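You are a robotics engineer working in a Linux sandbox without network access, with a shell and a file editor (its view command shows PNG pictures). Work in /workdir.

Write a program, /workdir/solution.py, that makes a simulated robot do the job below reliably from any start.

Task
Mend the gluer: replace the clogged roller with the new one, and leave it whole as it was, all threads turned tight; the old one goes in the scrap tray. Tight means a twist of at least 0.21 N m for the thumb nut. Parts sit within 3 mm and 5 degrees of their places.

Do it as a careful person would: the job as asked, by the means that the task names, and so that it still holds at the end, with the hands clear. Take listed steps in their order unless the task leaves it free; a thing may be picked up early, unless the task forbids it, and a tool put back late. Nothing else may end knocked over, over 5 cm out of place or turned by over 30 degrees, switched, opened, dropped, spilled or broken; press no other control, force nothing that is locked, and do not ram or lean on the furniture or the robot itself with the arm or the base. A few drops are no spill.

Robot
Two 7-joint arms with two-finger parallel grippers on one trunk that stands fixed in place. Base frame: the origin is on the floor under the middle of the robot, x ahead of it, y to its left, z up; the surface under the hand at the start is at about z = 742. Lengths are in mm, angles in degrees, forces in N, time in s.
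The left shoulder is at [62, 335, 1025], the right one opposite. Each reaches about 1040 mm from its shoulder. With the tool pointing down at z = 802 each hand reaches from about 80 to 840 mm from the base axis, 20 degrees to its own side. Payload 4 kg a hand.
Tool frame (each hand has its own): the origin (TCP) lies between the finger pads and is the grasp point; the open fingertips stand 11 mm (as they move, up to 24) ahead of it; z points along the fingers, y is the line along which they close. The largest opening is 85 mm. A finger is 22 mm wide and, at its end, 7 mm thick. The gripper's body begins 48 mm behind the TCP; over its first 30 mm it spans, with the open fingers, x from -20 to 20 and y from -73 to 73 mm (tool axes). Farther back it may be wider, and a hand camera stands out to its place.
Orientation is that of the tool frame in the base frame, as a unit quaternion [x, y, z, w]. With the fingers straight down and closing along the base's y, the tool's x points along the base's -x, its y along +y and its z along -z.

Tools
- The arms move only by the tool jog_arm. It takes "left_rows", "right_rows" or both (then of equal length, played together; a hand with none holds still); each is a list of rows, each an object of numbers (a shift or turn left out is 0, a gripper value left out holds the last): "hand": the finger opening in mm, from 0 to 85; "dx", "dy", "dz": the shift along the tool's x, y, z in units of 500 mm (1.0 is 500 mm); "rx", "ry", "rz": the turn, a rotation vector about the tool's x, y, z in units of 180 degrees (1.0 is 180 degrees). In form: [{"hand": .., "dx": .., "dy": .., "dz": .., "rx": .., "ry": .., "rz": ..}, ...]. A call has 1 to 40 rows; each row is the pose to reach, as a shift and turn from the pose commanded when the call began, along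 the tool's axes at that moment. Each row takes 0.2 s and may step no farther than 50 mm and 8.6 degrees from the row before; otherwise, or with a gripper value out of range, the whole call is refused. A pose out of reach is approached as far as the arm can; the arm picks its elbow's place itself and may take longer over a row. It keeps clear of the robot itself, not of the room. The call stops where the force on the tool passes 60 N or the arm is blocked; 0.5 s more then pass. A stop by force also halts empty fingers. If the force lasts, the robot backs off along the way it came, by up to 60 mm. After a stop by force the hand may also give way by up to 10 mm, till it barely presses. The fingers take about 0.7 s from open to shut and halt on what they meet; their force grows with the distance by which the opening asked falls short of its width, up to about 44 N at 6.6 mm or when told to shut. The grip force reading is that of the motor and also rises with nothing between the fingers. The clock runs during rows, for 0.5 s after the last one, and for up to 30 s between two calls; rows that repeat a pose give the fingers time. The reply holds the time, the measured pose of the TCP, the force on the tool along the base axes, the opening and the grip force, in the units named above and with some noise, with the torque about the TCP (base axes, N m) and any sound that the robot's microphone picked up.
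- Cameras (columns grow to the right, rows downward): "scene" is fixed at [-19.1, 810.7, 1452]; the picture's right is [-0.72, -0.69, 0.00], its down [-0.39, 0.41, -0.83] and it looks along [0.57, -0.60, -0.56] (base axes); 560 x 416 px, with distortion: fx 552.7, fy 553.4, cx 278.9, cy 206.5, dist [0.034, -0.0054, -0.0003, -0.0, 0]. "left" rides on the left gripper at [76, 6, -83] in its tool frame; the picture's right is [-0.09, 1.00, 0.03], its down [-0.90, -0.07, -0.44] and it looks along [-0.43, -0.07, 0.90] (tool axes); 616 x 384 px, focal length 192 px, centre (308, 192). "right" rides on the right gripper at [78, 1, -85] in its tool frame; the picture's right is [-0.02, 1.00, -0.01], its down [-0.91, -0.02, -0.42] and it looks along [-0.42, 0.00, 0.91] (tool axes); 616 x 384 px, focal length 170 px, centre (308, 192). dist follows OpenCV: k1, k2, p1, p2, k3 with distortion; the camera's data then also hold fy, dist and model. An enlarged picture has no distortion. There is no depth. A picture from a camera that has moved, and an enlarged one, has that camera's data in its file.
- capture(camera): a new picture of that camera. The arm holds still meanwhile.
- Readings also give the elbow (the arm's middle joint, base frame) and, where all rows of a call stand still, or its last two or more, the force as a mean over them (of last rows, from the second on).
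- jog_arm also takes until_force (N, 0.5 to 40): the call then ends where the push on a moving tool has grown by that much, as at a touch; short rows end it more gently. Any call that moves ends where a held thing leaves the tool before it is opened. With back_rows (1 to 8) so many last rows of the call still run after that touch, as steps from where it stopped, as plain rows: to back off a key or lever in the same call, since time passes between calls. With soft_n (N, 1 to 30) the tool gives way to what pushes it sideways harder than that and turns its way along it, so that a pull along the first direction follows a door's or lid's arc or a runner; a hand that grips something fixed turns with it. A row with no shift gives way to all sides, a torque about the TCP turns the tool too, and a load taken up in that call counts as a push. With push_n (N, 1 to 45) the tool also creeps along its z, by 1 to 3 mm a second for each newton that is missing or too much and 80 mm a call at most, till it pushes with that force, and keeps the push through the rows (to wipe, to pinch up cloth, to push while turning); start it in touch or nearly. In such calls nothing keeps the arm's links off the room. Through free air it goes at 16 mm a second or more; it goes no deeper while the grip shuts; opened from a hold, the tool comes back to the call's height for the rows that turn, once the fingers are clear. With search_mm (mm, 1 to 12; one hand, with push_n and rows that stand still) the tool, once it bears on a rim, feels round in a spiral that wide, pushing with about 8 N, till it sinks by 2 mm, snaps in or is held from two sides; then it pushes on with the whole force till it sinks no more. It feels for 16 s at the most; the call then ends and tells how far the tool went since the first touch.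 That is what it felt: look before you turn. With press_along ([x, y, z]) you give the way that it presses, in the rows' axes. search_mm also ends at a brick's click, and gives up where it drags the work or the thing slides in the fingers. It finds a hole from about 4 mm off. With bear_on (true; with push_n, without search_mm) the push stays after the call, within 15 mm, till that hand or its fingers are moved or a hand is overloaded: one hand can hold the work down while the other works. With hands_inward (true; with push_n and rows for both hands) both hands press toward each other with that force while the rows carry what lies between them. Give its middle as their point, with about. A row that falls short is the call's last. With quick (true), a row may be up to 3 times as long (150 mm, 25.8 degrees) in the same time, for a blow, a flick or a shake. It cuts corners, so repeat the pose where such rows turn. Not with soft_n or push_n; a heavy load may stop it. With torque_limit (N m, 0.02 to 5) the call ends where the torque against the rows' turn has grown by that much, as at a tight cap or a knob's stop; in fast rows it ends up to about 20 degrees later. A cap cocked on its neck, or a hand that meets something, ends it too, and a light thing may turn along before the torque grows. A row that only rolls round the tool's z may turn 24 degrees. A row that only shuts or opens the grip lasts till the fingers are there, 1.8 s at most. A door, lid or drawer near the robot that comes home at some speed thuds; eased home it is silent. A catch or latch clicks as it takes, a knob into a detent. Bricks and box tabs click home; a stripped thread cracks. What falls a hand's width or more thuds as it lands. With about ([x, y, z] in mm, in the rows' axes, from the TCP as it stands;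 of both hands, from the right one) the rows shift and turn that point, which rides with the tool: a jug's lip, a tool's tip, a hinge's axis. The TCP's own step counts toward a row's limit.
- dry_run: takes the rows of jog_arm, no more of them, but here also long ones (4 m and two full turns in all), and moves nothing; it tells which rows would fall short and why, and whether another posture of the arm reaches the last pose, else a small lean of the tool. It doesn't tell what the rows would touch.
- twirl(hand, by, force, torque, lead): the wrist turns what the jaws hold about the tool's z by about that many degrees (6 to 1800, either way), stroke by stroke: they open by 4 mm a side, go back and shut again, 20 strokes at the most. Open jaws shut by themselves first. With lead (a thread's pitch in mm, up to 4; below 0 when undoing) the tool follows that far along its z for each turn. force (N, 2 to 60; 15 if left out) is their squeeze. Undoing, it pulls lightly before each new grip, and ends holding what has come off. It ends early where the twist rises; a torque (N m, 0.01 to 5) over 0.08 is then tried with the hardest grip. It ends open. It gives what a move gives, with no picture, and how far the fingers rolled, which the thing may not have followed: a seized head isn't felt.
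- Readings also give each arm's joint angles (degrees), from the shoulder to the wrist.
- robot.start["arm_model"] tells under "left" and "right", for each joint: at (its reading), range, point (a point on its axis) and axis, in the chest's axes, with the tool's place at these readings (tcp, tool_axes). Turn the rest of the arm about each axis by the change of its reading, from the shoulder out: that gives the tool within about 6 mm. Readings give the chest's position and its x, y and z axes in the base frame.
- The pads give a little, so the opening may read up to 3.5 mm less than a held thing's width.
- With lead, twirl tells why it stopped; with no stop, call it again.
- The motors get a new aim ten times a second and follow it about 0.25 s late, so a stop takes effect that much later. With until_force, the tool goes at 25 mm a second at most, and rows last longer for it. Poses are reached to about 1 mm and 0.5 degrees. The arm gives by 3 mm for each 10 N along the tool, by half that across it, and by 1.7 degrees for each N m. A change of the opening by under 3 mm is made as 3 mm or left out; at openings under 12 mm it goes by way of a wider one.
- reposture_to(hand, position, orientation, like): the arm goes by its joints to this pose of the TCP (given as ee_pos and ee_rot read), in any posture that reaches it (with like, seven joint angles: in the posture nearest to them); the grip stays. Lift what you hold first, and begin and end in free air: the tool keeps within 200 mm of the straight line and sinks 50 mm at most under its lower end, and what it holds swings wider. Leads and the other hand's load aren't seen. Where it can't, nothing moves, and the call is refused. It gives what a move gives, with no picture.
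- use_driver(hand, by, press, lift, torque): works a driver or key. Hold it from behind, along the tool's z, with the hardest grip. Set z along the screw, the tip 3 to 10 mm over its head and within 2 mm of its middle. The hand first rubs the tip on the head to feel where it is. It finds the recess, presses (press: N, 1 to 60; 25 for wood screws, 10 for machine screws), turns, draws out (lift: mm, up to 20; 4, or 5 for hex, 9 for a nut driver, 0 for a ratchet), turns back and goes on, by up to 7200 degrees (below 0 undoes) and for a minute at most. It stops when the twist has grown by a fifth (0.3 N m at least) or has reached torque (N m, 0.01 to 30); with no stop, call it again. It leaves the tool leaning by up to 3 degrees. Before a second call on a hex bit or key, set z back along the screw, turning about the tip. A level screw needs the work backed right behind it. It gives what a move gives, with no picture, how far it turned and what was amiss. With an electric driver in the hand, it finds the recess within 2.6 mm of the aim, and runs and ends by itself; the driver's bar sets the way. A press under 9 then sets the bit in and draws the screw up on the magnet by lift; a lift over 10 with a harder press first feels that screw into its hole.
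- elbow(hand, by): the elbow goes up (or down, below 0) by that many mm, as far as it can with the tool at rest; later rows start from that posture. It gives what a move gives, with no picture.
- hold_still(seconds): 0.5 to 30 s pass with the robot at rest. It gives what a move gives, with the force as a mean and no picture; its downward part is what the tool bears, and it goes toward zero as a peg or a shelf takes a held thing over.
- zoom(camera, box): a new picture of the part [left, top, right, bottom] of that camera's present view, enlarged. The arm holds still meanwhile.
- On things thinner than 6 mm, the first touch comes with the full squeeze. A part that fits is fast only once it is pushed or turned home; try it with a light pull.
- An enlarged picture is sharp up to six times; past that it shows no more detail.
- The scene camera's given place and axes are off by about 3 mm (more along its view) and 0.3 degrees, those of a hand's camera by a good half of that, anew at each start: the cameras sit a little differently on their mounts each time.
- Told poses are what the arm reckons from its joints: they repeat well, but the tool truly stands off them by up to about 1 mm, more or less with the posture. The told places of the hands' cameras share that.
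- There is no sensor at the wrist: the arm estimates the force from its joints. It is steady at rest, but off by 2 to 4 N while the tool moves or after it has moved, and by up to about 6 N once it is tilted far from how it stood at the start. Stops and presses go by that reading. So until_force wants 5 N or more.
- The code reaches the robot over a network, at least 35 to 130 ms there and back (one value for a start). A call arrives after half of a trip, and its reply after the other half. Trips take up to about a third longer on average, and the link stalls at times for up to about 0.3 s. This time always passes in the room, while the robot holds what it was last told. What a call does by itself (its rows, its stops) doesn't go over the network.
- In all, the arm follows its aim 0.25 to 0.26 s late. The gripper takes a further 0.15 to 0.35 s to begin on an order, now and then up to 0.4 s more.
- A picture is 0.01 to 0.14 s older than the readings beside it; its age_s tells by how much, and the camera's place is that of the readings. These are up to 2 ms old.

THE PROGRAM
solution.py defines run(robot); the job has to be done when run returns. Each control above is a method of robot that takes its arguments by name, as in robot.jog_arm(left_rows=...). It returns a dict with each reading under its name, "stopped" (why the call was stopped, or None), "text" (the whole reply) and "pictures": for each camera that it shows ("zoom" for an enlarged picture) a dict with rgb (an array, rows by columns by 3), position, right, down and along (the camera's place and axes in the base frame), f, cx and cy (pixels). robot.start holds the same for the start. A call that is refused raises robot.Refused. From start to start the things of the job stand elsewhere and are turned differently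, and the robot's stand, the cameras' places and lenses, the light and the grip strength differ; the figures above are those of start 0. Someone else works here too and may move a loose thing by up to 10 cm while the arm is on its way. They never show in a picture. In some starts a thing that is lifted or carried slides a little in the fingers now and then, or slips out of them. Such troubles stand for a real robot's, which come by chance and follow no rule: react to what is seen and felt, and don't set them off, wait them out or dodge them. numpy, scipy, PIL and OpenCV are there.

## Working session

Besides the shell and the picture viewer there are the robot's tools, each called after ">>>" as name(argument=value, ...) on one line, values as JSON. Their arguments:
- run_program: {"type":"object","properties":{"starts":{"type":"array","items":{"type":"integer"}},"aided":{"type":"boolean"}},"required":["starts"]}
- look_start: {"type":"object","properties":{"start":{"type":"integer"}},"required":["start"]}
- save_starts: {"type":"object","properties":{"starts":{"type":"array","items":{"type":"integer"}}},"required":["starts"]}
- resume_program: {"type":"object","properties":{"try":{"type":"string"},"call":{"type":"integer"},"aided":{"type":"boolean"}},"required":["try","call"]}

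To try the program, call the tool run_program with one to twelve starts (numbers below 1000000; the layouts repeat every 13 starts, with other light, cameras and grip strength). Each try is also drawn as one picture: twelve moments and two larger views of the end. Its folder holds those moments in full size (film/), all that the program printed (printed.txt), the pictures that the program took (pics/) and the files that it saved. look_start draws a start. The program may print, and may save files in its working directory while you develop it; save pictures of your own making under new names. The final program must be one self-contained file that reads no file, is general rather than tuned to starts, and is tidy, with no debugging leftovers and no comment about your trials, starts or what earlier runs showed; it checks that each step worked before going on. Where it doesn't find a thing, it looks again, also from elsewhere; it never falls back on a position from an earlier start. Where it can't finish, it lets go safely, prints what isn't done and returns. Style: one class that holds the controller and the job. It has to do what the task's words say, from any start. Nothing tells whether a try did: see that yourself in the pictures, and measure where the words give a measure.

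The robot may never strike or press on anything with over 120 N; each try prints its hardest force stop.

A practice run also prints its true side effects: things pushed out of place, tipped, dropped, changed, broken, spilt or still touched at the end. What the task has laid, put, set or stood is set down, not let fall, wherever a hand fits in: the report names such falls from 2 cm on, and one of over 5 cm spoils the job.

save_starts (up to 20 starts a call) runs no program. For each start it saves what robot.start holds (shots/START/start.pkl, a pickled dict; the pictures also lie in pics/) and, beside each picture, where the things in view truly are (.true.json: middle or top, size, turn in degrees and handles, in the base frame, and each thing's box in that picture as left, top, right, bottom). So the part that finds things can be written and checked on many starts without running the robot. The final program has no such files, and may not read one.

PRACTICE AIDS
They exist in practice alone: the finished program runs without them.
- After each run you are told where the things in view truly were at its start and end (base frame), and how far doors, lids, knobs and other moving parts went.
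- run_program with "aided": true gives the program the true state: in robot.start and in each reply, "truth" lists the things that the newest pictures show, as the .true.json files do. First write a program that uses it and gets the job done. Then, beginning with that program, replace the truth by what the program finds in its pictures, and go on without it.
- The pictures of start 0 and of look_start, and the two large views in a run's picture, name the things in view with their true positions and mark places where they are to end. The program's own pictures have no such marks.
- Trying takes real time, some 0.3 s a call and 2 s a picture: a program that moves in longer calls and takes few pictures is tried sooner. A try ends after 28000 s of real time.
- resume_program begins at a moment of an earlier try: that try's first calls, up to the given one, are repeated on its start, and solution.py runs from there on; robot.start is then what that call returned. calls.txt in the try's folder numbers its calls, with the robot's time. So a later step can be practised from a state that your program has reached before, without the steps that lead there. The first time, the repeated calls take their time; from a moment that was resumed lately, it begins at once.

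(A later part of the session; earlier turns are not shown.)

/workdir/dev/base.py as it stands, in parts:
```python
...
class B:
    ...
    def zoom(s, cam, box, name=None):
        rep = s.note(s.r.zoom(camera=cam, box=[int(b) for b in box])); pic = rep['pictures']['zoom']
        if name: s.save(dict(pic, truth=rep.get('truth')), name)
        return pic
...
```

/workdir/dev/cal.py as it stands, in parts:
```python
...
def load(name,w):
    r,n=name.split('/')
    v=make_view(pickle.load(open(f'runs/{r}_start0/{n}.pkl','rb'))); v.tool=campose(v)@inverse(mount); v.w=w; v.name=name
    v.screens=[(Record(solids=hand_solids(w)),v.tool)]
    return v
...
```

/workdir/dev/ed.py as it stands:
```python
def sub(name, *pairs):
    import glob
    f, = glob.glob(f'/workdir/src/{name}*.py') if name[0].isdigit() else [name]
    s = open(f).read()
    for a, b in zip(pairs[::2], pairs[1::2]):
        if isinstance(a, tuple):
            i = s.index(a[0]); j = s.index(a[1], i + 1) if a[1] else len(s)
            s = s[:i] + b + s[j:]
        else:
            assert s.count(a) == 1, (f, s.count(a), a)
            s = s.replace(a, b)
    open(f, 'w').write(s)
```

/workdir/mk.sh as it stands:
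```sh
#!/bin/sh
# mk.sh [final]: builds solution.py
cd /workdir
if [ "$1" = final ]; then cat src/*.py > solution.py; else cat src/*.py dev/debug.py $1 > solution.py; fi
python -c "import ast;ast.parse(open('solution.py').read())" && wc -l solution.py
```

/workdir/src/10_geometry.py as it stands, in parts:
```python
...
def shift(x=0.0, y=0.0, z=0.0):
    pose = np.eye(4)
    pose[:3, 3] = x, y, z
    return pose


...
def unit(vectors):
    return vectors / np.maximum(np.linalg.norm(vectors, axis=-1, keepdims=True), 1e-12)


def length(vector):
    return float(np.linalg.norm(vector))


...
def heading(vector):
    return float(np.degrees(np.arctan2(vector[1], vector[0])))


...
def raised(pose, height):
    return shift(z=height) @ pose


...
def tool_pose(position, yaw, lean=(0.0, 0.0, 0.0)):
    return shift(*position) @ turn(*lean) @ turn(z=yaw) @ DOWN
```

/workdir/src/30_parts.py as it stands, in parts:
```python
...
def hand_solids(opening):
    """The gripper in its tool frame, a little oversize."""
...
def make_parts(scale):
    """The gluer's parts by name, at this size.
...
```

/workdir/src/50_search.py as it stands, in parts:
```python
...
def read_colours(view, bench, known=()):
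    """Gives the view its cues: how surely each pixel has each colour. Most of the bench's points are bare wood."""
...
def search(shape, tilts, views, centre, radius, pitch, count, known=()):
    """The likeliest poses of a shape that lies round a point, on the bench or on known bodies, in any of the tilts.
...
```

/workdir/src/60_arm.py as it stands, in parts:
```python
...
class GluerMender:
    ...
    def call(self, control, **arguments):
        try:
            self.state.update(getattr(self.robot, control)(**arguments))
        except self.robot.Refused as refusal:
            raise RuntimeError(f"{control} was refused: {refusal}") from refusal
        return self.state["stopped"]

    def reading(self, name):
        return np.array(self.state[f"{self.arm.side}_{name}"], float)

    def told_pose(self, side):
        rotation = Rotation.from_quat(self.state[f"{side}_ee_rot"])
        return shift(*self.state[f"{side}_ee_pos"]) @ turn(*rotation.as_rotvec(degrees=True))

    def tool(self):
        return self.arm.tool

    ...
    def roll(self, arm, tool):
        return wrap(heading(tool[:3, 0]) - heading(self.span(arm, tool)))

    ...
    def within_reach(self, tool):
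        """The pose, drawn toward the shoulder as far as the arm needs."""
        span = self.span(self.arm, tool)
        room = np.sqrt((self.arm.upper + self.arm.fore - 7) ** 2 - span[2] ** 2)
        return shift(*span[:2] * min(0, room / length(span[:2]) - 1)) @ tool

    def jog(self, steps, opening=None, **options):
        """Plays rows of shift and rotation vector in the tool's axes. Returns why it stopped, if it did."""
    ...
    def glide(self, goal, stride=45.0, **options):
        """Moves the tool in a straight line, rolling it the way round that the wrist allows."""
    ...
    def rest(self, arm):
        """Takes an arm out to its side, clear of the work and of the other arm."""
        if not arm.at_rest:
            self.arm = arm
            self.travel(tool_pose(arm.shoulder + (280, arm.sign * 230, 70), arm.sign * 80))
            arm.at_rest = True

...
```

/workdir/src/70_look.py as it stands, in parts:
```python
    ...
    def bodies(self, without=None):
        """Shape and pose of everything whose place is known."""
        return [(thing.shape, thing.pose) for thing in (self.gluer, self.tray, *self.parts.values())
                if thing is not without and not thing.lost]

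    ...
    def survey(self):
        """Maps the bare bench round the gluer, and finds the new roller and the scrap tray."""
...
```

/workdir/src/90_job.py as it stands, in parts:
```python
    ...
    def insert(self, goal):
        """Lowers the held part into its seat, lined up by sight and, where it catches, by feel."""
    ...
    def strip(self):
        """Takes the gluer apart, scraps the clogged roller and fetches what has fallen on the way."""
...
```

>>> run_program(starts=[4,9,11,25,14,15])

```text
start 4: the program ran to its end; ended at 1104 s after 632 calls; force stops 0; side effects: none; picture: runs/017_start4/film.png
truly, at the start (base frame, mm): new roller middle [520.0, 294.0, 758.0], turned 47.0 degrees; pressure roller middle [599.0, 37.0, 823.0], turned -88.0 degrees; spacer block middle [602.0, -52.0, 801.0], turned -88.0 degrees; spacer block middle [596.0, 125.0, 801.0], turned 92.0 degrees; bridge bar middle [599.0, 37.0, 848.0], turned -88.0 degrees; thumb nut middle [648.0, -39.0, 850.0], turned -88.0 degrees; thumb nut middle [550.0, 113.0, 850.0], turned -88.0 degrees; clogged roller middle [599.0, 37.0, 779.0], turned -88.0 degrees; scrap tray top [694.0, -273.0, 735.0], turned -92.0 degrees; roller cradle middle [520.0, 294.0, 736.0], turned -133.0 degrees; scrap tray middle [694.0, -273.0, 750.0], turned -92.0 degrees; leaflet middle [849.0, 356.0, 865.0], turned -77.0 degrees
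truly, at the end (base frame, mm): new roller middle [600.0, 36.0, 779.0], turned 92.0 degrees; pressure roller middle [599.0, 37.0, 823.0], turned -88.0 degrees; spacer block middle [602.0, -53.0, 801.0], turned -88.0 degrees; spacer block middle [595.0, 126.0, 801.0], turned 92.0 degrees; bridge bar middle [599.0, 36.0, 848.0], turned -88.0 degrees; thumb nut middle [648.0, -39.0, 850.0], turned -10.0 degrees; thumb nut middle [550.0, 113.0, 850.0], turned 119.0 degrees; clogged roller middle [693.0, -273.0, 756.0], turned 88.0 degrees; scrap tray top [694.0, -273.0, 735.0], turned -92.0 degrees
The gluer is mended.
calls 632 clock 1104.4 real 887 cpu 32

start 9: the program ran to its end; ended at 1087 s after 643 calls; force stops 0; side effects: none; picture: runs/017_start9/film.png
truly, at the start (base frame, mm): new roller middle [675.0, 596.0, 755.0], turned 24.0 degrees; pressure roller middle [596.0, 359.0, 834.0], turned -84.0 degrees; spacer block middle [606.0, 261.0, 809.0], turned -84.0 degrees; spacer block middle [585.0, 456.0, 809.0], turned 96.0 degrees; bridge bar middle [596.0, 359.0, 862.0], turned -84.0 degrees; thumb nut middle [656.0, 278.0, 865.0], turned 119.0 degrees; thumb nut middle [536.0, 439.0, 866.0], turned 0.0 degrees; clogged roller middle [596.0, 359.0, 785.0], turned -84.0 degrees; scrap tray top [725.0, 98.0, 735.0], turned -74.0 degrees
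truly, at the end (base frame, mm): new roller middle [596.0, 359.0, 785.0], turned -84.0 degrees; pressure roller middle [596.0, 359.0, 834.0], turned -84.0 degrees; spacer block middle [607.0, 260.0, 809.0], turned -84.0 degrees; spacer block middle [586.0, 457.0, 809.0], turned 96.0 degrees; bridge bar middle [597.0, 358.0, 862.0], turned -84.0 degrees; thumb nut middle [656.0, 278.0, 865.0], turned 149.0 degrees; thumb nut middle [536.0, 439.0, 865.0], turned -77.0 degrees; clogged roller middle [726.0, 99.0, 759.0], turned -74.0 degrees; scrap tray top [725.0, 98.0, 735.0], turned -74.0 degrees; right punched insole middle [554.0, -551.0, 747.0], turned -82.0 degrees; insole rest middle [560.0, -550.0, 738.0], turned 6.0 degrees; roller cradle middle [557.0, 626.0, 738.0], turned -56.0 degrees
The gluer is mended.
calls 643 clock 1087.4 real 881 cpu 29

start 11: the program ran to its end; ended at 1042 s after 635 calls; force stops 0; side effects: none; picture: runs/017_start11/film.png
truly, at the start (base frame, mm): new roller middle [403.0, 372.0, 767.0], turned -32.0 degrees; pressure roller middle [547.0, 393.0, 842.0], turned -52.0 degrees; spacer block middle [606.0, 319.0, 819.0], turned -52.0 degrees; spacer block middle [489.0, 467.0, 819.0], turned 128.0 degrees; bridge bar middle [548.0, 393.0, 870.0], turned -52.0 degrees; thumb nut middle [638.0, 359.0, 873.0], turned -23.0 degrees; thumb nut middle [458.0, 428.0, 873.0], turned -6.0 degrees; clogged roller middle [548.0, 393.0, 795.0], turned -52.0 degrees; scrap tray top [800.0, 254.0, 747.0], turned -52.0 degrees
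truly, at the end (base frame, mm): new roller middle [548.0, 393.0, 795.0], turned -52.0 degrees; pressure roller middle [548.0, 393.0, 842.0], turned -52.0 degrees; spacer block middle [607.0, 319.0, 819.0], turned -52.0 degrees; spacer block middle [489.0, 468.0, 819.0], turned 128.0 degrees; bridge bar middle [549.0, 394.0, 870.0], turned -52.0 degrees; thumb nut middle [638.0, 359.0, 872.0], turned -103.0 degrees; thumb nut middle [458.0, 428.0, 872.0], turned 109.0 degrees; clogged roller middle [800.0, 254.0, 770.0], turned -52.0 degrees; scrap tray top [800.0, 254.0, 747.0], turned -52.0 degrees; roller cradle middle [357.0, 682.0, 750.0], turned -4.0 degrees
Once more: the fingers did not close on the left nut.
The gluer is mended.
calls 635 clock 1041.5 real 848 cpu 38

start 25: the program ran to its end; ended at 915 s after 634 calls; force stops 0; side effects: none; picture: runs/017_start25/film.png
truly, at the start (base frame, mm): new roller middle [607.0, 370.0, 776.0], turned 84.0 degrees; pressure roller middle [490.0, 88.0, 838.0], turned -86.0 degrees; spacer block middle [495.0, 2.0, 817.0], turned -86.0 degrees; spacer block middle [484.0, 173.0, 817.0], turned 94.0 degrees; bridge bar middle [490.0, 88.0, 863.0], turned -86.0 degrees; thumb nut middle [539.0, 16.0, 866.0], turned -34.0 degrees; thumb nut middle [441.0, 160.0, 866.0], turned 79.0 degrees; clogged roller middle [490.0, 88.0, 796.0], turned -86.0 degrees; scrap tray top [594.0, -194.0, 753.0], turned -100.0 degrees; roller cradle middle [563.0, 342.0, 755.0], turned -100.0 degrees; scrap tray middle [594.0, -194.0, 768.0], turned -100.0 degrees; leaflet middle [802.0, 402.0, 878.0], turned -94.0 degrees
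truly, at the end (base frame, mm): new roller middle [490.0, 87.0, 796.0], turned 93.0 degrees; pressure roller middle [342.0, 33.0, 770.0], turned -86.0 degrees; spacer block middle [462.0, -115.0, 762.0], turned -176.0 degrees; spacer block middle [434.0, -72.0, 762.0], turned -176.0 degrees; bridge bar middle [390.0, -250.0, 765.0], turned 4.0 degrees; thumb nut middle [372.0, -94.0, 759.0], turned 59.0 degrees; thumb nut middle [383.0, -156.0, 759.0], turned -102.0 degrees; clogged roller middle [595.0, -195.0, 774.0], turned 79.0 degrees; scrap tray top [594.0, -194.0, 753.0], turned -100.0 degrees; right punched insole middle [403.0, -820.0, 764.0], turned -84.0 degrees; insole rest middle [409.0, -819.0, 755.0], turned 4.0 degrees; right pegged last middle [591.0, -768.0, 788.0], turned 7.0 degrees
Once more: the right spacer slipped out of the fingers.
Once more: the right spacer slipped out of the fingers.
Once more: the left arm falls short.
Once more: the left arm falls short.
Once more: the left arm falls short.
Once more: the left arm falls short.
Once more: the left arm falls short.
Once more: the left arm falls short.
Once more: the left arm falls short.
Once more: the left arm falls short.
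Once more: the left arm falls short.
Once more: the left arm falls short.
Set back: the left spacer could not be brought to its place.
Once more: the new roller has slid in the fingers.
Once more: the left arm falls short.
Once more: the left arm falls short.
Once more: the left arm falls short.
Once more: the left arm falls short.
Once more: the left arm falls short.
Once more: the left arm falls short.
Once more: the left arm falls short.
Once more: the left arm falls short.
Once more: the left arm falls short.
Once more: the left arm falls short.
Set back: the left spacer could not be brought to its place.
Once more: the left arm falls short.
Once more: the left arm falls short.
Once more: the left arm falls short.
Once more: the left arm falls short.
Once more: the left arm falls short.
Once more: the left arm falls short.
Once more: the left arm falls short.
Once more: the left arm falls short.
Once more: the left arm falls short.
Once more: the left arm falls short.
Set back: the left spacer could not be brought to its place.
Not finished. Still to be put in place: the left spacer, the right spacer, the pressure roller, the bridge, the left nut, the right nut.
calls 634 clock 914.7 real 739 cpu 54

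start 14: the program ran to its end; ended at 1137 s after 645 calls; force stops 0; side effects: none; picture: runs/017_start14/film.png
truly, at the start (base frame, mm): new roller middle [427.0, 155.0, 767.0], turned -86.0 degrees; pressure roller middle [601.0, 96.0, 837.0], turned -89.0 degrees; spacer block middle [603.0, 9.0, 816.0], turned -89.0 degrees; spacer block middle [600.0, 184.0, 816.0], turned 91.0 degrees; bridge bar middle [602.0, 96.0, 863.0], turned -89.0 degrees; thumb nut middle [649.0, 20.0, 865.0], turned -89.0 degrees; thumb nut middle [555.0, 173.0, 866.0], turned -146.0 degrees; clogged roller middle [602.0, 96.0, 794.0], turned -89.0 degrees; scrap tray top [717.0, -172.0, 750.0], turned -99.0 degrees; roller cradle middle [598.0, 421.0, 752.0], turned -63.0 degrees; scrap tray middle [717.0, -172.0, 764.0], turned -99.0 degrees
truly, at the end (base frame, mm): new roller middle [602.0, 96.0, 794.0], turned -89.0 degrees; pressure roller middle [602.0, 96.0, 837.0], turned -89.0 degrees; spacer block middle [603.0, 8.0, 816.0], turned -89.0 degrees; spacer block middle [600.0, 185.0, 816.0], turned 91.0 degrees; bridge bar middle [603.0, 96.0, 863.0], turned -89.0 degrees; thumb nut middle [649.0, 20.0, 865.0], turned -48.0 degrees; thumb nut middle [555.0, 173.0, 865.0], turned 68.0 degrees; clogged roller middle [717.0, -172.0, 771.0], turned 82.0 degrees; scrap tray top [717.0, -172.0, 750.0], turned -99.0 degrees; right punched insole middle [477.0, -806.0, 761.0], turned -87.0 degrees; insole rest middle [482.0, -806.0, 752.0], turned 1.0 degrees
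The gluer is mended.
calls 645 clock 1136.7 real 904 cpu 29

start 15: the program ran to its end; ended at 1045 s after 623 calls; force stops 0; side effects: none; picture: runs/017_start15/film.png
truly, at the start (base frame, mm): new roller middle [572.0, 193.0, 760.0], turned 68.0 degrees; pressure roller middle [527.0, -99.0, 827.0], turned -91.0 degrees; spacer block middle [525.0, -191.0, 804.0], turned -91.0 degrees; spacer block middle [528.0, -8.0, 804.0], turned 89.0 degrees; bridge bar middle [527.0, -99.0, 854.0], turned -91.0 degrees; thumb nut middle [574.0, -181.0, 856.0], turned 33.0 degrees; thumb nut middle [481.0, -18.0, 856.0], turned 98.0 degrees; clogged roller middle [527.0, -99.0, 782.0], turned -91.0 degrees; scrap tray top [633.0, -402.0, 736.0], turned -72.0 degrees; roller cradle middle [572.0, 193.0, 738.0], turned -112.0 degrees
truly, at the end (base frame, mm): new roller middle [528.0, -100.0, 782.0], turned -91.0 degrees; pressure roller middle [527.0, -99.0, 827.0], turned -91.0 degrees; spacer block middle [525.0, -192.0, 804.0], turned -91.0 degrees; spacer block middle [529.0, -7.0, 804.0], turned 89.0 degrees; bridge bar middle [528.0, -99.0, 854.0], turned -91.0 degrees; thumb nut middle [574.0, -181.0, 856.0], turned -120.0 degrees; thumb nut middle [481.0, -18.0, 856.0], turned -27.0 degrees; clogged roller middle [632.0, -401.0, 758.0], turned -73.0 degrees; scrap tray top [633.0, -402.0, 736.0], turned -72.0 degrees
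The gluer is mended.
calls 623 clock 1044.7 real 877 cpu 29
```

```bash
cd /workdir && grep -n -B12 -A6 "!!" runs/017_start25/log.txt | cut -c1-200 | head -64; echo; grep -B6 -A10 "!!" runs/017_start11/log.txt | cut -c1-200
```

```text
36-[203 364]   f7 sight bridge 0.87 d [-0.  -0.3  0.1  0.3 -0.5 -0. ]
37-[213 378]   f8 hold bridge 0.81/0.81 slide 0.4 d [-0.1 -0.3 -0.2 -0.2 -0.3 -0.1]
38-[218 385]   lower -> -0.13 miss [ 0.21 -0.01] F [-0.4  0.8 -0.9] at [ 330. -122.    0.][90.  0.  0.]
39-[220 388] bring === pressure roller
40-[220 388]   choose_grip -> left [490.2  86.9 848.6][-86.5   0.    0. ] w 41 price 0 roll -57 strain 2 clash 0
41-[225 393]   f9 sight pressure roller 0.78 d [ 0.1 -0.3 -0.2 -0.  -0.1  0. ]
42-[235 406]   f10 hold pressure roller 0.70/0.70 slide 0.5 d [-0.3 -0.4 -0.   0.   0.1  0.1]
43-[240 413]   lower -> 0.50 miss [ 0.83 -0.27] F [-1.   1.2 -2.3] at [  45.  -152.    20.3][-0.  0. -0.]
44-[242 415] bring === right spacer
45-[242 415]   choose_grip -> left [496.6 -16.9 834.5][ 93.5 -12.   -0. ] w 13 price 0 roll 137 strain 25 clash 1
46-[248 423]   f11 sight right spacer 0.74 d [ 0.6 -1.1 -0.1  0.2  1.7 -0.1]
47-[259 441]   f12 hold right spacer 0.68/0.68 slide 0.3 d [-0.2 -0.3  0.2  0.1 -0.1  0.1]
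48:[262 444] !! lower the right spacer slipped out of the fingers
49-[262 444] find right spacer
50-[269 450]   s13 sightings right spacer r180 8.5s [173 -53  12]F 0.72/0.89 [172 -53  11] 0.73/0.84 [172 -53  11] 0.72/0.83 [173 -53  12] 0.69/0.83
51-[275 462]   s14 sightings right spacer r25 3.4s [173 -53  11]F 0.75/0.97 [173 -53  11] 0.75/0.92 [173 -53  11] 0.75/0.92 [173 -53  11] 0.75/0.92
52-[275 462]   find -> [447.8 -88.8 760.6][86.9  0.2 -0.2] flat True seated False
53-[275 462]   choose_grip -> left [449.2 -63.3 778.3][-93.1  -0.2   0.2] w 13 price 0 roll -47 strain 2 clash 1
54-[279 469]   f15 sight right spacer 0.81 d [ 0.4  0.3  0.9  0.  -0.3  0. ]
55-[289 484]   f16 hold right spacer 0.85/0.85 slide 0.5 d [-0.1 -0.4  0.2 -0.  -0.2  0. ]
56:[291 486] !! park the right spacer slipped out of the fingers
57-[291 486] find right spacer
58-[298 494]   s17 sightings right spacer r180 8.4s [170 -81  12]F 0.74/0.96 [170 -81  11] 0.75/0.93 [170 -81  11] 0.74/0.92 [170 -81  11] 0.73/0.91
59-[304 508]   s18 sightings right spacer r25 3.3s [170 -81  12]F 0.76/0.96 [170 -81  12] 0.76/0.91 [170 -81  12] 0.76/0.91 [170 -81  12] 0.76/0.90
60-[304 508]   find -> [419.8 -88.1 761.2][-171.4   -0.3   -0.1] flat True seated False
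61-[304 508]   choose_grip -> left [394.7 -91.9 779.2][8.6 0.3 0.1] w 13 price 0 roll 60 strain 2 clash 67
62-[308 515]   f19 sight right spacer 0.85 d [ 0.5 -0.7  0.5  0.1 -0.1  0.1]
--
74-[371 609]   lower -> 1.00 miss [0.45 0.27] F [-0.6  2.8 -4.1] at [286.8  86.8  24.3][166.   0.   0.]
75-[375 613]   f25 sight clogged roller 0.63 d [-2.3  0.4  1.5  0.  -1.1 -0.2]
76-[382 621]   find_tray -> [ 594.6 -194.1  749.5][79.5  0.   0. ] [241.53 118.15  70.  ]
77-[382 621] bring === new roller
78-[382 621]   choose_grip -> left [607.7 368.9 785.3][-95.6  -0.2   0.7] w 41 price 0 roll -99 strain 4 clash 11
79-[388 632]   f26 sight new roller 0.68 d [-0.4 -0.4  0.7  0.1 -0.1  0. ]
80-[398 646]   f27 hold new roller 0.67/0.67 slide 0.3 d [-0.  -0.2  0.1  0.  -0.5 -0.1]
81-[398 646]   f28 seat gluer 0.65 d [-0.2  0.3  0.2  0.  -0.  -0. ]
82-[406 660]   lower -> 0.19 miss [0.31 0.28] F [-0.9  2.4 -1.5] at [-0.2  0.3 46.5][-0. -0.  0.]
83-[410 663]   f29 sight new roller 0.71 d [ 0.3  0.2 -0.3 -0.  -0.1  0.3]
84-[410 663] bring === left spacer
85-[410 663]   choose_grip -> left [414.5 -73.4 779. ][  3.5 -12.   -0.1] w 13 price 0 roll 58 strain 14 clash 1
86:[414 668] !! take the left arm falls short
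87-[414 668]   choose_grip -> left [414.5 -73.4 779. ][  3.5 -12.   -0.1] w 13 price 0 roll 58 strain 14 clash 1
88:[417 670] !! take the left arm falls short
89-[417 670]   choose_grip -> left [414.5 -73.4 779. ][  3.5 -12.   -0.1] w 13 price 0 roll 58 strain 14 clash 1
90:[420 672] !! take the left arm falls short
91-[420 672]   choose_grip -> left [414.5 -73.4 779. ][  3.5 -12.   -0.1] w 13 price 0 roll 58 strain 14 clash 1
92:[423 675] !! take the left arm falls short
93-[423 675]   choose_grip -> left [414.5 -73.4 779. ][  3.5 -12.   -0.1] w 13 price 0 roll 58 strain 14 clash 1
94:[426 677] !! take the left arm falls short
95-[426 677]   choose_grip -> left [410.9 -73.6 777.8][  3.5 -24.   -0.1] w 13 price 0 roll 65 strain 26 clash 1
96:[429 679] !! take the left arm falls short
97-[429 679]   choose_grip -> left [410.9 -73.6 777.8][  3.5 -24.   -0.1] w 13 price 0 roll 65 strain 26 clash 1
98:[432 682] !! take the left arm falls short
99-[432 682]   choose_grip -> left [414.5 -73.4 779. ][  3.5 -12.   -0.1] w 13 price 0 roll 58 strain 14 clash 1
100:[435 684] !! take the left arm falls short
101-[435 684]   choose_grip -> left [410.9 -73.6 777.8][  3.5 -24.   -0.1] w 13 price 0 roll 65 strain 26 clash 1
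102:[438 686] !! take the left arm falls short
103-[438 686]   choose_grip -> left [410.9 -73.6 777.8][-176.5   24.     0.1] w 13 price 40 roll -115 strain 27 clash 3
104:[441 689] !! take the left arm falls short
105:[441 689] !! bring the left spacer could not be brought to its place
106-[441 689] bring === new roller
107-[441 689]   choose_grip -> left [490.7  86.9 806.1][-86.2  -0.1   0. ] w 41 price 0 roll -56 strain 2 clash 0
108-[445 693]   f30 sight new roller 0.70 d [-0.1  0.1  0.  -0.  -0.  -0. ]
109-[457 710]   f31 hold new roller 0.68/0.68 slide 0.5 d [-0.3 -0.4  0.2  0.1 -0.1  0. ]

[133 243]   comes_off -> False
[139 254]   comes_off -> False
[145 266]   comes_off -> False
[151 279]   comes_off -> False
[159 292]   comes_off -> False
[165 304]   comes_off -> False
[171 315] !! take the fingers did not close on the left nut
[171 315] find left nut
[178 324]   s6 sightings left nut r180 5.0s [-159  -53    7] 0.70/0.81 [-159  -53    7] 0.70/0.80 [-158  -53   11] 0.64/0.77 [-158  -52   11]F 0.58/0.76
[184 335]   s7 sightings left nut r25 2.7s [-157  -51   15] 0.73/0.88 [-157  -51   15]F 0.44/0.64 [-157  -51   15] 0.43/0.58 [-159  -52   12]F 0.41/0.57
[184 335]   find -> [410.2 484.6 757.8][-162.4   51.1   13.9] flat False seated False
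[184 335]   choose_grip -> left [404.  483.7 778.7][ -3.4 -16.3   3.3] w 29 price 100 roll -32 strain 18 clash 1
[188 341]   f8 sight left nut 0.78 d [ 0.5  0.5 -0.8  0.2  0.1  0.6]
[199 359]   f9 hold left nut 0.87/0.87 slide 1.4 d [-1.3 -0.2 -0.2  0.   0.5  0.1]
[204 366]   lower -> 0.50 miss [0.77 0.41] F [ 0.4 -1.6  2.8] at [240.  -56.   10.3][105.   0.  -0.]
[206 368] bring === bridge
[206 368]   choose_grip -> left [547.9 393.4 892. ][-51.5   0.    0. ] w 16 price 0 roll -58 strain 2 clash 0
```

```bash
cd /workdir && sed -n '396,418p' runs/017_start25/raw.txt | cut -c1-220; echo; sed -n '157,172p' runs/017_start11/raw.txt | cut -c1-230
```

```text
396 645.1 l jog_arm glide<move<travel 1 [490.4  87.4 916.3][-86.6   0.5   0.3] F [-0.1  1.4 -1.5] M [-0.03  0.3  -0.05] w 40.0 41.1 j [170 -52 110  92  50  73  17]  
397 645.9 l jog_arm pause<look<check_hold 1 [489.5  86.4 892.5][-86.2  -0.2  -0.3] F [-0.1  1.5 -1.5] M [-0.04  0.31 -0.05] w 40.0 41.1 j [170 -52 110  92  50  73  17]  
398 645.9 l zoom look<check_hold<_s  [489.4  86.5 892.3][-86.2  -0.2  -0.2] F [-0.1  1.5 -1.5] M [-0.04  0.31 -0.05] w 40.0 41.1 j [170 -52 110  92  50  73  17]  
399 647.6 l jog_arm glide<move<insert 1 [489.5  86.6 892.4][-86.3  -0.4  -0.2] F [ 0.2 -0.6 -1.1] M [ 0.27  0.18 -0.14] w 40.0 41.5 j [170 -53 111  92  52  72  17]  
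400 648.4 l jog_arm pause<settle<insert 1 [490.1  87.8 880.2][-86.8  -0.3  -0.2] F [ 0.  -0.8 -1.8] M [ 0.24  0.13 -0.16] w 40.0 42.2 j [170 -53 111  92  52  72  17]  
401 650.0 l jog_arm settle<insert<bring 5 [490.4  87.4 880.9][-86.8  -0.3  -0.2] F [ 0.   1.2 -2.9] M [-0.15  0.17  0.1 ] w 40.0 41.6 j [170 -53 111  94  52  70  16]  
402 651.5 l jog_arm settle<insert<bring 5 [490.   86.8 872.7][-86.6  -0.5   0.3] F [-1.3  2.4 -3.5] M [-0.2  -0.05  0.  ] w 40.0 41.7 j [170 -54 111  93  52  71  17]  
403 653.1 l jog_arm settle<insert<bring 5 [490.8  87.5 873.5][-86.5  -0.5  -0.2] F [-0.3  0.5 -3.4] M [ 0.06  0.14 -0.22] w 40.0 41.1 j [170 -54 111  93  52  71  17]  
404 656.9 l jog_arm glide<touch_down<lower 16 [489.9  87.1 872.8][-86.8  -0.5  -0.2] F [-0.2  1.9 -2.3] M [-0.18 -0.02  0.07] w 40.0 40.9 j [172 -58 116  96  58  64  13]  
405 658.6 l jog_arm glide<touch_down<lower 10 [490.2  87.4 809.1][-86.7  -0.4  -0.3] F [-0.3  2.1 -1.2] M [0.12 0.2  0.23] w 40.0 41.6 j [172 -58 117  97  58  63  12] stopped in row 6 (left hand): the force on the tool c
406 660.0 l jog_arm glide<touch_down<lower 8 [490.7  87.  806.8][-86.3  -0.5   0.3] F [-0.9  2.4 -1.5] M [-0.11  0.17  0.2 ] w 40.0 41.1 j [172 -58 116  97  58  63  12] stopped in row 4 (left hand): the force on the tool
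407 661.1 l jog_arm set_opening<release<insert 1 [490.5  87.5 806.8][-86.3  -0.5   0.3] F [-0.6  2.   0.5] M [0.01 0.18 0.21] w 54.4 0.1 j [172 -58 116  97  58  63  12]  
408 662.3 l jog_arm glide<move<release 3 [490.6  87.5 807. ][-86.3  -0.5   0.3] F [-1.1  1.3  1. ] M [-0.13 -0.16  0.03] w 54.4 0.1 j [171 -55 112  95  54  69  15]  
409 663.1 l jog_arm pause<look<sight 1 [490.2  87.4 857. ][-86.3  -0.5   0.3] F [-1.4  0.4  0.6] M [ 0.2  -0.31  0.09] w 54.4 0.1 j [171 -55 112  95  54  69  15]  
410 663.1 l zoom look<sight<_s  [489.8  87.9 856.8][-86.3  -0.5   0.3] F [-1.4  0.4  0.6] M [ 0.2  -0.31  0.09] w 54.4 0.1 j [171 -55 112  95  54  69  15]  
411 664.4 l jog_arm glide<move<travel 2 [489.9  87.6 856.5][-86.3  -0.6   0.3] F [-0.7  1.5  0.3] M [ 0.01  0.16 -0.01] w 42.4 0.0 j [169 -51 108  91  50  75  18]  
412 666.1 l jog_arm glide<move<travel 13 [490.5  87.7 911.9][-86.3  -0.5   0.3] F [-0.2  1.   1. ] M [-0.05  0.09  0.05] w 42.4 0.0 j [175 -60  94  92  64  85 -31]  
413 666.9 l jog_arm glide<move<travel 8 [464.4  32.1 911.8][-54.6  -2.8   3.1] F [-0.3  1.5  0.7] M [-0.17  0.11  0.07] w 42.4 0.1 j [176 -60  94  92  64  85 -32]  
414 667.7 l jog_arm glide<move<travel 8 [464.9  30.8 911.7][-54.2  -2.8   3.1] F [-1.6  1.6  0.7] M [-0.04  0.    0.08] w 42.4 0.0 j [176 -60  94  93  65  84 -33]  
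415 668.5 l jog_arm glide<move<travel 8 [464.5  30.7 911.8][-53.7  -3.    3.6] F [-0.1  1.6  0.1] M [ 0.07  0.24 -0.25] w 42.4 0.0 j [175 -60  94  93  65  84 -33]  
416 669.3 l jog_arm glide<move<travel 8 [464.5  30.3 912.8][-53.1  -3.4   3.4] F [-0.5  1.2  1.4] M [ 0.19  0.12 -0.06] w 42.4 0.1 j [175 -60  94  93  64  84 -34]  
417 670.0 l jog_arm glide<move<travel 8 [464.4  30.  912.9][-52.7  -3.4   3.4] F [-1.5  0.5  1.6] M [-0.06 -0.11 -0.05] w 42.4 0.1 j [176 -60  94  93  64  84 -34]  
418 670.8 l jog_arm glide<move<travel 8 [464.8  29.1 912.9][-52.2  -3.5   3.4] F [1.  0.  0.3] M [0.01 0.28 0.06] w 42.4 0.0 j [175 -60  94  93  64  84 -35]  

157 290.0 l jog_arm twist<unscrew<take 10 [457.5 428.1 899.2][-105.4   -0.    -0.2] F [-3.2  0.  -0.8] M [ 0.46  0.36 -0.03] w 28.4 44.9 j [ 35  62  99 108 -60  89 -58]  
158 291.0 l jog_arm comes_off<unscrew<take 2 [458.1 427.5 901.3][132.4  -0.   -0.1] F [-2.5  0.6 -3.9] M [ 0.46  0.31 -0.04] w 28.4 44.8 j [ 35  61  99 108 -60  89 -58]  
159 291.7 l jog_arm comes_off<unscrew<take 1 [458.  427.7 902.3][132.5   0.   -0. ] F [-3.3  0.   0.3] M [ 0.44  0.34 -0.02] w 28.4 45.0 j [ 35  61  99 108 -60  89 -58]  
160 293.3 l jog_arm set_opening<release<regrip 1 [458.3 427.5 901.8][132.5   0.1  -0. ] F [ 1.8 -1.2 -1.2] M [ 0.22  0.23 -0.02] w 42.3 0.0 j [ 35  61  99 108 -60  89 -58]  
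161 297.4 l jog_arm twist<regrip<unscrew 10 [458.1 427.1 901.8][132.6  -0.   -0.1] F [1.  0.4 0. ] M [-0.09  0.28  0.24] w 42.3 0.0 j [-56  43 -69 105  45  65  78]  
162 298.7 l jog_arm set_opening<clamp<regrip 1 [457.7 427.4 900.1][-106.6    0.1    0.1] F [-0.4  0.2  0.2] M [-0.06  0.36  0.2 ] w 28.4 44.6 j [-56  43 -69 105  45  65  78]  
163 302.1 l jog_arm twist<unscrew<take 10 [457.8 427.2 899.5][-106.6    0.1   -0.1] F [-5.1  4.5  0.7] M [0.12 0.38 0.02] w 28.4 44.3 j [ 36  61  99 108 -60  89 -58]  
164 303.0 l jog_arm comes_off<unscrew<take 2 [457.8 428.  903.1][132.6  -0.3  -0.4] F [-4.9  3.8 -2.9] M [0.15 0.44 0.01] w 28.4 44.4 j [ 36  61 100 108 -60  89 -58]  
165 303.8 l jog_arm comes_off<unscrew<take 1 [457.8 427.6 904.2][132.6  -0.3  -0.4] F [-6.1  2.7  2. ] M [0.13 0.49 0.  ] w 28.4 45.1 j [ 36  61  99 108 -60  89 -58]  
166 306.1 l jog_arm set_opening<release<regrip 1 [458.  427.7 903.8][132.6  -0.2  -0.2] F [ 0.8 -0.5  0.2] M [0.21 0.28 0.15] w 42.3 0.1 j [ 36  61 100 108 -60  89 -58]  
167 309.7 l jog_arm twist<regrip<unscrew 11 [458.1 427.5 904.3][132.9  -0.3  -0.6] F [ 1.5 -0.4 -1.8] M [0.2  0.23 0.06] w 42.3 0.1 j [-59  50 -79 105  52  72  71]  
168 310.4 l jog_arm pause<settle<regrip 1 [458.4 427.6 901.1][-106.9    0.     0.2] F [ 0.8 -0.5 -1.7] M [0.19 0.16 0.05] w 42.3 0.1 j [-59  50 -79 105  52  72  71]  
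169 312.0 l jog_arm settle<regrip<unscrew 5 [458.2 427.3 900.8][-106.8    0.     0.2] F [ 0.4 -0.3 -1.3] M [ 0.26 -0.05  0.14] w 42.3 0.2 j [-58  50 -79 105  52  72  71]  
170 313.6 l jog_arm set_opening<clamp<regrip 1 [457.5 427.8 899.2][-106.8    0.1   -0.3] F [0.2 0.1 0.9] M [ 0.19 -0.08  0.07] w 0.0 28.4 j [-58  50 -79 104  52  73  71]  
171 314.9 l jog_arm set_opening<clamp<regrip 1 [457.8 428.  899.8][-106.8    0.2   -0.3] F [ 0.2 -0.2 -0.9] M [ 0.23 -0.05  0.16] w 42.3 0.0 j [-58  50 -79 105  52  72  71]  
172 316.2 l jog_arm glide<move<travel 1 [457.5 428.  899. ][-106.8    0.2   -0.3] F [-0.2 -2.2 -0.4] M [ 0.48 -0.14 -0.04] w 84.7 0.1 j [-60  48 -81 102  49  76  74]  
```

```bash
cd /workdir && cat > dev/j.py <<'E'
import re,sys,numpy as np,cv2
ims=[]
for r in sys.argv[1:]:
    J=[];S=[]
    for l in open(r+'/raw.txt'):
        J.append([int(x) for x in re.search(r' j \[([^\]]*)\]',l).group(1).split()]); S.append(l.split()[2])
    J=np.array(J); im=np.full((190,1400,3),255,np.uint8)
    for a in (-90,0,90): cv2.line(im,(0,95-a//2),(1400,95-a//2),(200,200,200))
    for k,c in ((0,(0,0,255)),(1,(0,160,0)),(2,(255,0,0)),(6,(160,160,160))):
        cv2.polylines(im,[np.column_stack([np.arange(len(J))*2,95-J[:,k]//2]).astype(np.int32)],False,c)
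    cv2.putText(im,r,(4,12),0,0.4,(0,0,0)); ims.append(im)
cv2.imwrite('/workdir/v/a.png',np.vstack(ims))
E
python dev/j.py runs/017_start{25,11,4,9,15}
```

```text
(no output)
```

View /workdir/v/a.png

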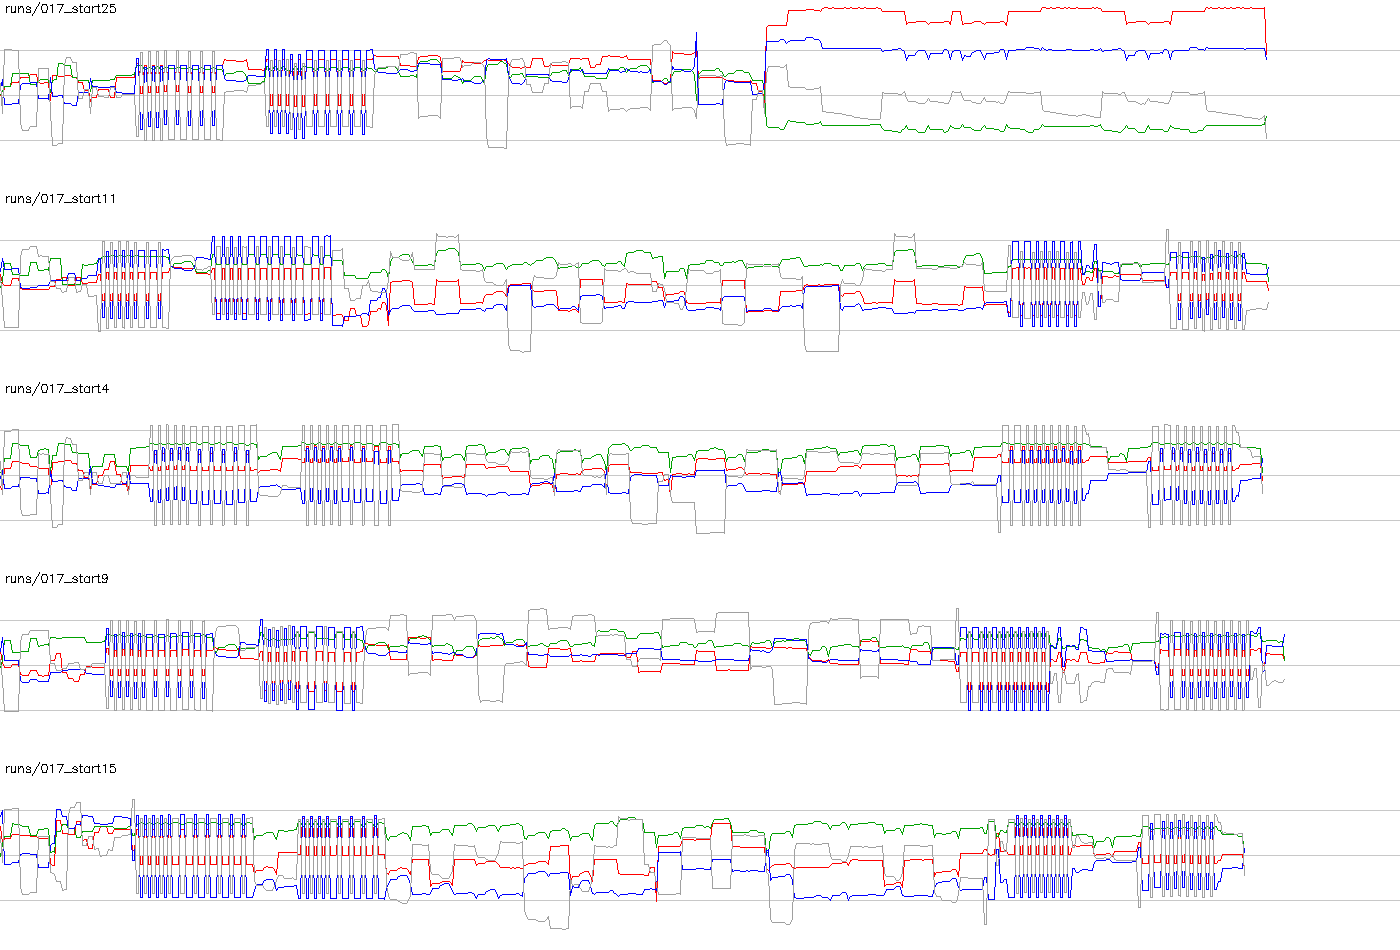

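```bash
cd /workdir && cat > dev/x4.py <<'E'
def run(robot):
    def show(r):
        r = robot.capture(camera='left')
        t = r['truth']; t = t['things'] if isinstance(t, dict) else t
        print(r['left_ee_pos'], r['left_grip_width'], [(x['centre'], x.get('yaw')) for x in t if 'nut' in x['name']])
    show(None)
    robot.zoom(camera='left', box=[230, 190, 390, 290])
    robot.hold_still(seconds=2)
    show(None)
    for k in range(11):
        r = robot.jog_arm(left_rows=[dict(rz=21.7/180)])
        if k % 2 == 0: show(r)
E
./mk.sh dev/x4.py; sed -n '163,168p' runs/017_start11/calls.txt | cut -c1-400
```

```text
1663 solution.py
163 302.1 s jog_arm
164 303.0 s jog_arm
165 303.8 s jog_arm
166 306.1 s jog_arm
167 309.7 s jog_arm
168 310.4 s jog_arm
```

>>> resume_program(try="017_start11", call=166, aided=true)

```text
start 11: the program crashed; ended at 306 s after 1 calls; force stops 0; side effects: the hand isn't clear of gr bridge; picture: runs/018_start11/film.png
truly, at the start (base frame, mm): new roller middle [403.0, 372.0, 767.0], turned -32.0 degrees; pressure roller middle [547.0, 393.0, 842.0], turned -52.0 degrees; spacer block middle [606.0, 319.0, 819.0], turned -52.0 degrees; spacer block middle [489.0, 467.0, 819.0], turned 128.0 degrees; bridge bar middle [548.0, 393.0, 870.0], turned -52.0 degrees; thumb nut middle [638.0, 359.0, 873.0], turned -23.0 degrees; thumb nut middle [458.0, 428.0, 873.0], turned -6.0 degrees; clogged roller middle [548.0, 393.0, 795.0], turned -52.0 degrees; scrap tray top [800.0, 254.0, 747.0], turned -52.0 degrees
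truly, at the end (base frame, mm): new roller middle [403.0, 372.0, 767.0], turned -32.0 degrees; pressure roller middle [547.0, 393.0, 842.0], turned -52.0 degrees; spacer block middle [606.0, 319.0, 819.0], turned -52.0 degrees; spacer block middle [489.0, 467.0, 819.0], turned 128.0 degrees; bridge bar middle [548.0, 393.0, 870.0], turned -52.0 degrees; thumb nut middle [559.0, 186.0, 754.0], turned 117.0 degrees; thumb nut middle [406.0, 481.0, 759.0], turned 82.0 degrees; clogged roller middle [548.0, 393.0, 795.0], turned -52.0 degrees; scrap tray top [800.0, 254.0, 747.0], turned -52.0 degrees; roller cradle middle [357.0, 682.0, 750.0], turned -4.0 degrees; scrap tray middle [800.0, 254.0, 761.0], turned -52.0 degrees
Traceback (most recent call last):
  File "solution.py", line 1657, in run
    show(None)
    ~~~~^^^^^^
  File "solution.py", line 1656, in show
    print(r['left_ee_pos'], r['left_grip_width'], [(x['centre'], x.get('yaw')) for x in t if 'nut' in x['name']])
          ~^^^^^^^^^^^^^^^
KeyError: 'left_ee_pos'
```

```bash
cd /workdir && cat > dev/x4.py <<'E'
def run(robot):
    def show(r, what):
        z = robot.zoom(camera='left', box=[250, 200, 370, 275])
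        t = z['truth']; t = t['things'] if isinstance(t, dict) else t
        print(what, r['left_ee_pos'], r['left_grip_width'], r['left_force'], r['stopped'], [(x['centre'], x.get('yaw')) for x in t if 'nut' in x['name']])
    show(robot.start, 'start')
    for k in range(3):
        show(robot.jog_arm(left_rows=[dict(dz=-3/500)] * 2), 'pull')
E
./mk.sh dev/x4.py
```

```text
1659 solution.py
```

>>> resume_program(try="017_start11", call=163, aided=true)

```text
start 11: the program ran to its end; ended at 306 s after 7 calls; force stops 0; side effects: gr nut is still touched; picture: runs/019_start11/film.png
truly, at the start (base frame, mm): new roller middle [403.0, 372.0, 767.0], turned -32.0 degrees; pressure roller middle [547.0, 393.0, 842.0], turned -52.0 degrees; spacer block middle [606.0, 319.0, 819.0], turned -52.0 degrees; spacer block middle [489.0, 467.0, 819.0], turned 128.0 degrees; bridge bar middle [548.0, 393.0, 870.0], turned -52.0 degrees; thumb nut middle [638.0, 359.0, 873.0], turned -23.0 degrees; thumb nut middle [458.0, 428.0, 873.0], turned -6.0 degrees; clogged roller middle [548.0, 393.0, 795.0], turned -52.0 degrees; scrap tray top [800.0, 254.0, 747.0], turned -52.0 degrees
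truly, at the end (base frame, mm): new roller middle [403.0, 372.0, 767.0], turned -32.0 degrees; pressure roller middle [547.0, 393.0, 842.0], turned -52.0 degrees; spacer block middle [606.0, 319.0, 819.0], turned -52.0 degrees; spacer block middle [489.0, 467.0, 819.0], turned 128.0 degrees; bridge bar middle [548.0, 393.0, 870.0], turned -52.0 degrees; thumb nut middle [559.0, 186.0, 754.0], turned 117.0 degrees; thumb nut middle [459.0, 428.0, 890.0], turned -6.0 degrees; clogged roller middle [548.0, 393.0, 795.0], turned -52.0 degrees; scrap tray top [800.0, 254.0, 747.0], turned -52.0 degrees; roller cradle middle [357.0, 682.0, 750.0], turned -4.0 degrees; scrap tray middle [800.0, 254.0, 761.0], turned -52.0 degrees
start [457.8, 427.9, 902.9] 28.4 [-5.1, 4.5, 0.7] None [([559.0, 186.0, 754.0], 117.0), ([458.0, 428.0, 883.0], -6.0)]
pull [457.7, 427.6, 904.4] 28.4 [-5.0, 3.9, -2.8] None [([559.0, 186.0, 754.0], 117.0), ([458.0, 427.0, 884.0], -6.0)]
pull [458.5, 427.8, 906.9] 28.4 [1.3, -0.1, -0.4] None [([559.0, 186.0, 754.0], 117.0), ([459.0, 428.0, 887.0], -6.0)]
pull [458.2, 427.9, 909.8] 28.4 [1.7, 0.0, -0.2] None [([559.0, 186.0, 754.0], 117.0), ([459.0, 428.0, 890.0], -6.0)]
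```

```bash
cd /workdir && grep -h -A1 "comes_off<unscrew<take 2" runs/017_start*/raw.txt | grep -v "^--" | python -c "
import sys,re
L=sys.stdin.read().strip().split('\n')
out=[]
for a,b in zip(L[::2],L[1::2]):
    za,zb=[float(re.search(r'\[([^\]]*)\]',l).group(1).split()[2]) for l in (a,b)]
    out.append('%.1f'%(zb-za)+(' |' if zb-za>2 else ''))
print(' '.join(out))"
```

```text
0.0 0.0 3.0 | 0.0 0.1 0.1 0.4 1.8 1.0 1.1 0.0 0.1 0.0 0.0 0.0 0.1 3.1 | 0.0 0.1 0.0 0.1 1.7 3.0 | 0.1 0.0 0.1 1.7 2.0 1.8 2.5 | 0.0 0.0 0.1 0.0 2.2 | 0.1 0.0 0.0 0.0 2.7 | 0.0 0.0 0.0 0.0 1.8 3.2 | 0.0 0.1 0.0 0.0 0.0 2.6 | 0.0 0.0 0.1 0.0 3.1 | 0.1 0.0 0.0 0.0 0.0 3.6 | 0.0 0.0 0.0 0.0 3.1 |
```

```bash
cd /workdir && python - <<'E'
import sys; sys.path.insert(0,'/workdir/dev')
from ed import sub
sub('90', '[0, 0, -3, 0, 0, 0]', '[0, 0, -4, 0, 0, 0]', '[0, 0, 3, 0, 0, 0]', '[0, 0, 4, 0, 0, 0]', 'before > 2.0', 'before > 0.7',
'"""Pulls lightly at the held nut."""', '"""Pulls lightly at the held nut; one that is on its thread does not give at all."""')
sub('60', ('    def within_reach', '    def jog('), '''    def within_reach(self, tool):
        """The pose, moved as far toward the shoulder as the arm needs, or away from it to keep the elbow forward."""
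        arm, span = self.arm, self.span(self.arm, tool)
        near = 0.2 * arm.upper + np.sqrt(max(0, arm.fore ** 2 - (0.98 * arm.upper - span[2]) ** 2))
        far = np.sqrt((arm.upper + arm.fore - 7) ** 2 - span[2] ** 2)
        return shift(*unit(span[:2]) * np.clip(length(span[:2]), near, far) - span[:2]) @ tool

''',
'''        start, level = self.tool(), self.gluer.pose''', '''        self.unwind()
        start, level = self.tool(), self.gluer.pose''',
'''    def travel(self''', '''    def unwind(self):
        """If the arm has bent over backward or wound itself up, takes it back to its plain posture, high in the air."""
        arm, joints = self.arm, self.reading("joint angles")
        if joints[1] < -5 or np.abs(joints[[0, 2, 4]]).max() > 160:
            high = self.within_reach(raised(self.tool(), (self.gluer.pose - self.tool())[2, 3] + 370))
            self.glide(high)
            plain = [-arm.sign * heading(self.span(arm, high)), 30, 0, 70, 0, 80, -arm.sign * self.roll(arm, high)]
            self.call("reposture_to", hand=arm.side, position=high[:3, 3].tolist(), like=plain,
                      orientation=Rotation.from_matrix(high[:3, :3]).as_quat().tolist())
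            self.jog([np.zeros(6)])

    def travel(self''', '(280, arm.sign * 230, 70), arm.sign * 80', '(380, arm.sign * 290, 70), arm.sign * 60')
E
cat > dev/x4.py <<'E'
def _restore(robot, folder):
    """Rebuilds the controller at a resumed moment from the dumps of an earlier try."""
    m = _me[0] = object.__new__(_M)
    vars(m).update(_pickle.load(open(folder, 'rb')))
    m.robot, m.state = robot, dict(robot.start)
    for i, d in enumerate(m.overviews):
        v = Record(**d); v.smooth = cv2.GaussianBlur(v.rgb.astype(np.float32), (0, 0), 1.0); v.screens = [(Record(solids=hand_solids(85)), v.tool)]
        m.overviews[i] = read_colours(v, m.map.grid, m.bodies())
    fresh = make_parts(m.gluer.scale)
    for n, p in m.parts.items():
        vars(p).update({k: x for k, x in vars(fresh[n]).items() if k not in ('pose', 'lost', 'flat', 'seated', 'done')})
    for a in m.arms: a.tool = m.told_pose(a.side)
    return m
def run(robot):
    m = _restore(robot, '/workdir/runs/017_start25/survey.pkl')
    m.arm = m.arms[0]
    m.travel(tool_pose((414, -73, 850), 3))
    print(robot.start.keys(), m.state['text'][:300])
    m.rest(m.arm)
E
./mk.sh dev/x4.py
```

```text
1683 solution.py
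```

>>> resume_program(try="017_start25", call=418)

```text
start 25: the program ran to its end; ended at 689 s after 7 calls; force stops 0; side effects: none; picture: runs/020_start25/film.png
truly, at the start (base frame, mm): new roller middle [607.0, 370.0, 776.0], turned 84.0 degrees; pressure roller middle [490.0, 88.0, 838.0], turned -86.0 degrees; spacer block middle [495.0, 2.0, 817.0], turned -86.0 degrees; spacer block middle [484.0, 173.0, 817.0], turned 94.0 degrees; bridge bar middle [490.0, 88.0, 863.0], turned -86.0 degrees; thumb nut middle [539.0, 16.0, 866.0], turned -34.0 degrees; thumb nut middle [441.0, 160.0, 866.0], turned 79.0 degrees; clogged roller middle [490.0, 88.0, 796.0], turned -86.0 degrees; scrap tray top [594.0, -194.0, 753.0], turned -100.0 degrees; roller cradle middle [563.0, 342.0, 755.0], turned -100.0 degrees; scrap tray middle [594.0, -194.0, 768.0], turned -100.0 degrees; leaflet middle [802.0, 402.0, 878.0], turned -94.0 degrees
truly, at the end (base frame, mm): new roller middle [490.0, 87.0, 796.0], turned 94.0 degrees; pressure roller middle [342.0, 33.0, 770.0], turned -86.0 degrees; spacer block middle [462.0, -115.0, 762.0], turned -176.0 degrees; spacer block middle [434.0, -72.0, 762.0], turned -176.0 degrees; bridge bar middle [390.0, -250.0, 765.0], turned 4.0 degrees; thumb nut middle [372.0, -94.0, 759.0], turned 59.0 degrees; thumb nut middle [383.0, -156.0, 759.0], turned -102.0 degrees; clogged roller middle [595.0, -195.0, 774.0], turned 79.0 degrees; scrap tray top [594.0, -194.0, 753.0], turned -100.0 degrees; right punched insole middle [403.0, -820.0, 764.0], turned -84.0 degrees; insole rest middle [409.0, -819.0, 755.0], turned 4.0 degrees; right pegged last middle [591.0, -768.0, 788.0], turned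 7.0 degrees
dict_keys(['stopped', 'text', 'clock', 'left_ee_pos', 'left_ee_rot', 'left_force', 'left_moment', 'left_grip_width', 'left_grasp_force', 'left_joint angles', 'left_elbow', 'left hand out of reach, approached as far as the arm can', 'right_ee_pos', 'right_ee_rot', 'right_force', 'right_moment', 'right_grip_width', 'right_grasp_force', 'right_joint angles', 'right_elbow', "left joints allow a turn about the tool's z of", 'chest position', 'chest axes', 'pictures', 'arm_model']) clock: 683.3
left_ee_pos: [414.5, -73.8, 849.7]
left_ee_rot: [1.0, 0.026, -0.001, 0.0]
left_force: [-0.7, 0.1, 1.1]
left_moment: [0.03, 0.1, -0.04]
left_grip_width: 42.4
left_grasp_force: 0.2
left_joint angles: [52.9, 41.7, 7.5, 83.4, -6.3, 55.4, -46.7]
left_elbow: [233.9, 110.2, 1339.0]
right_ee_po
```

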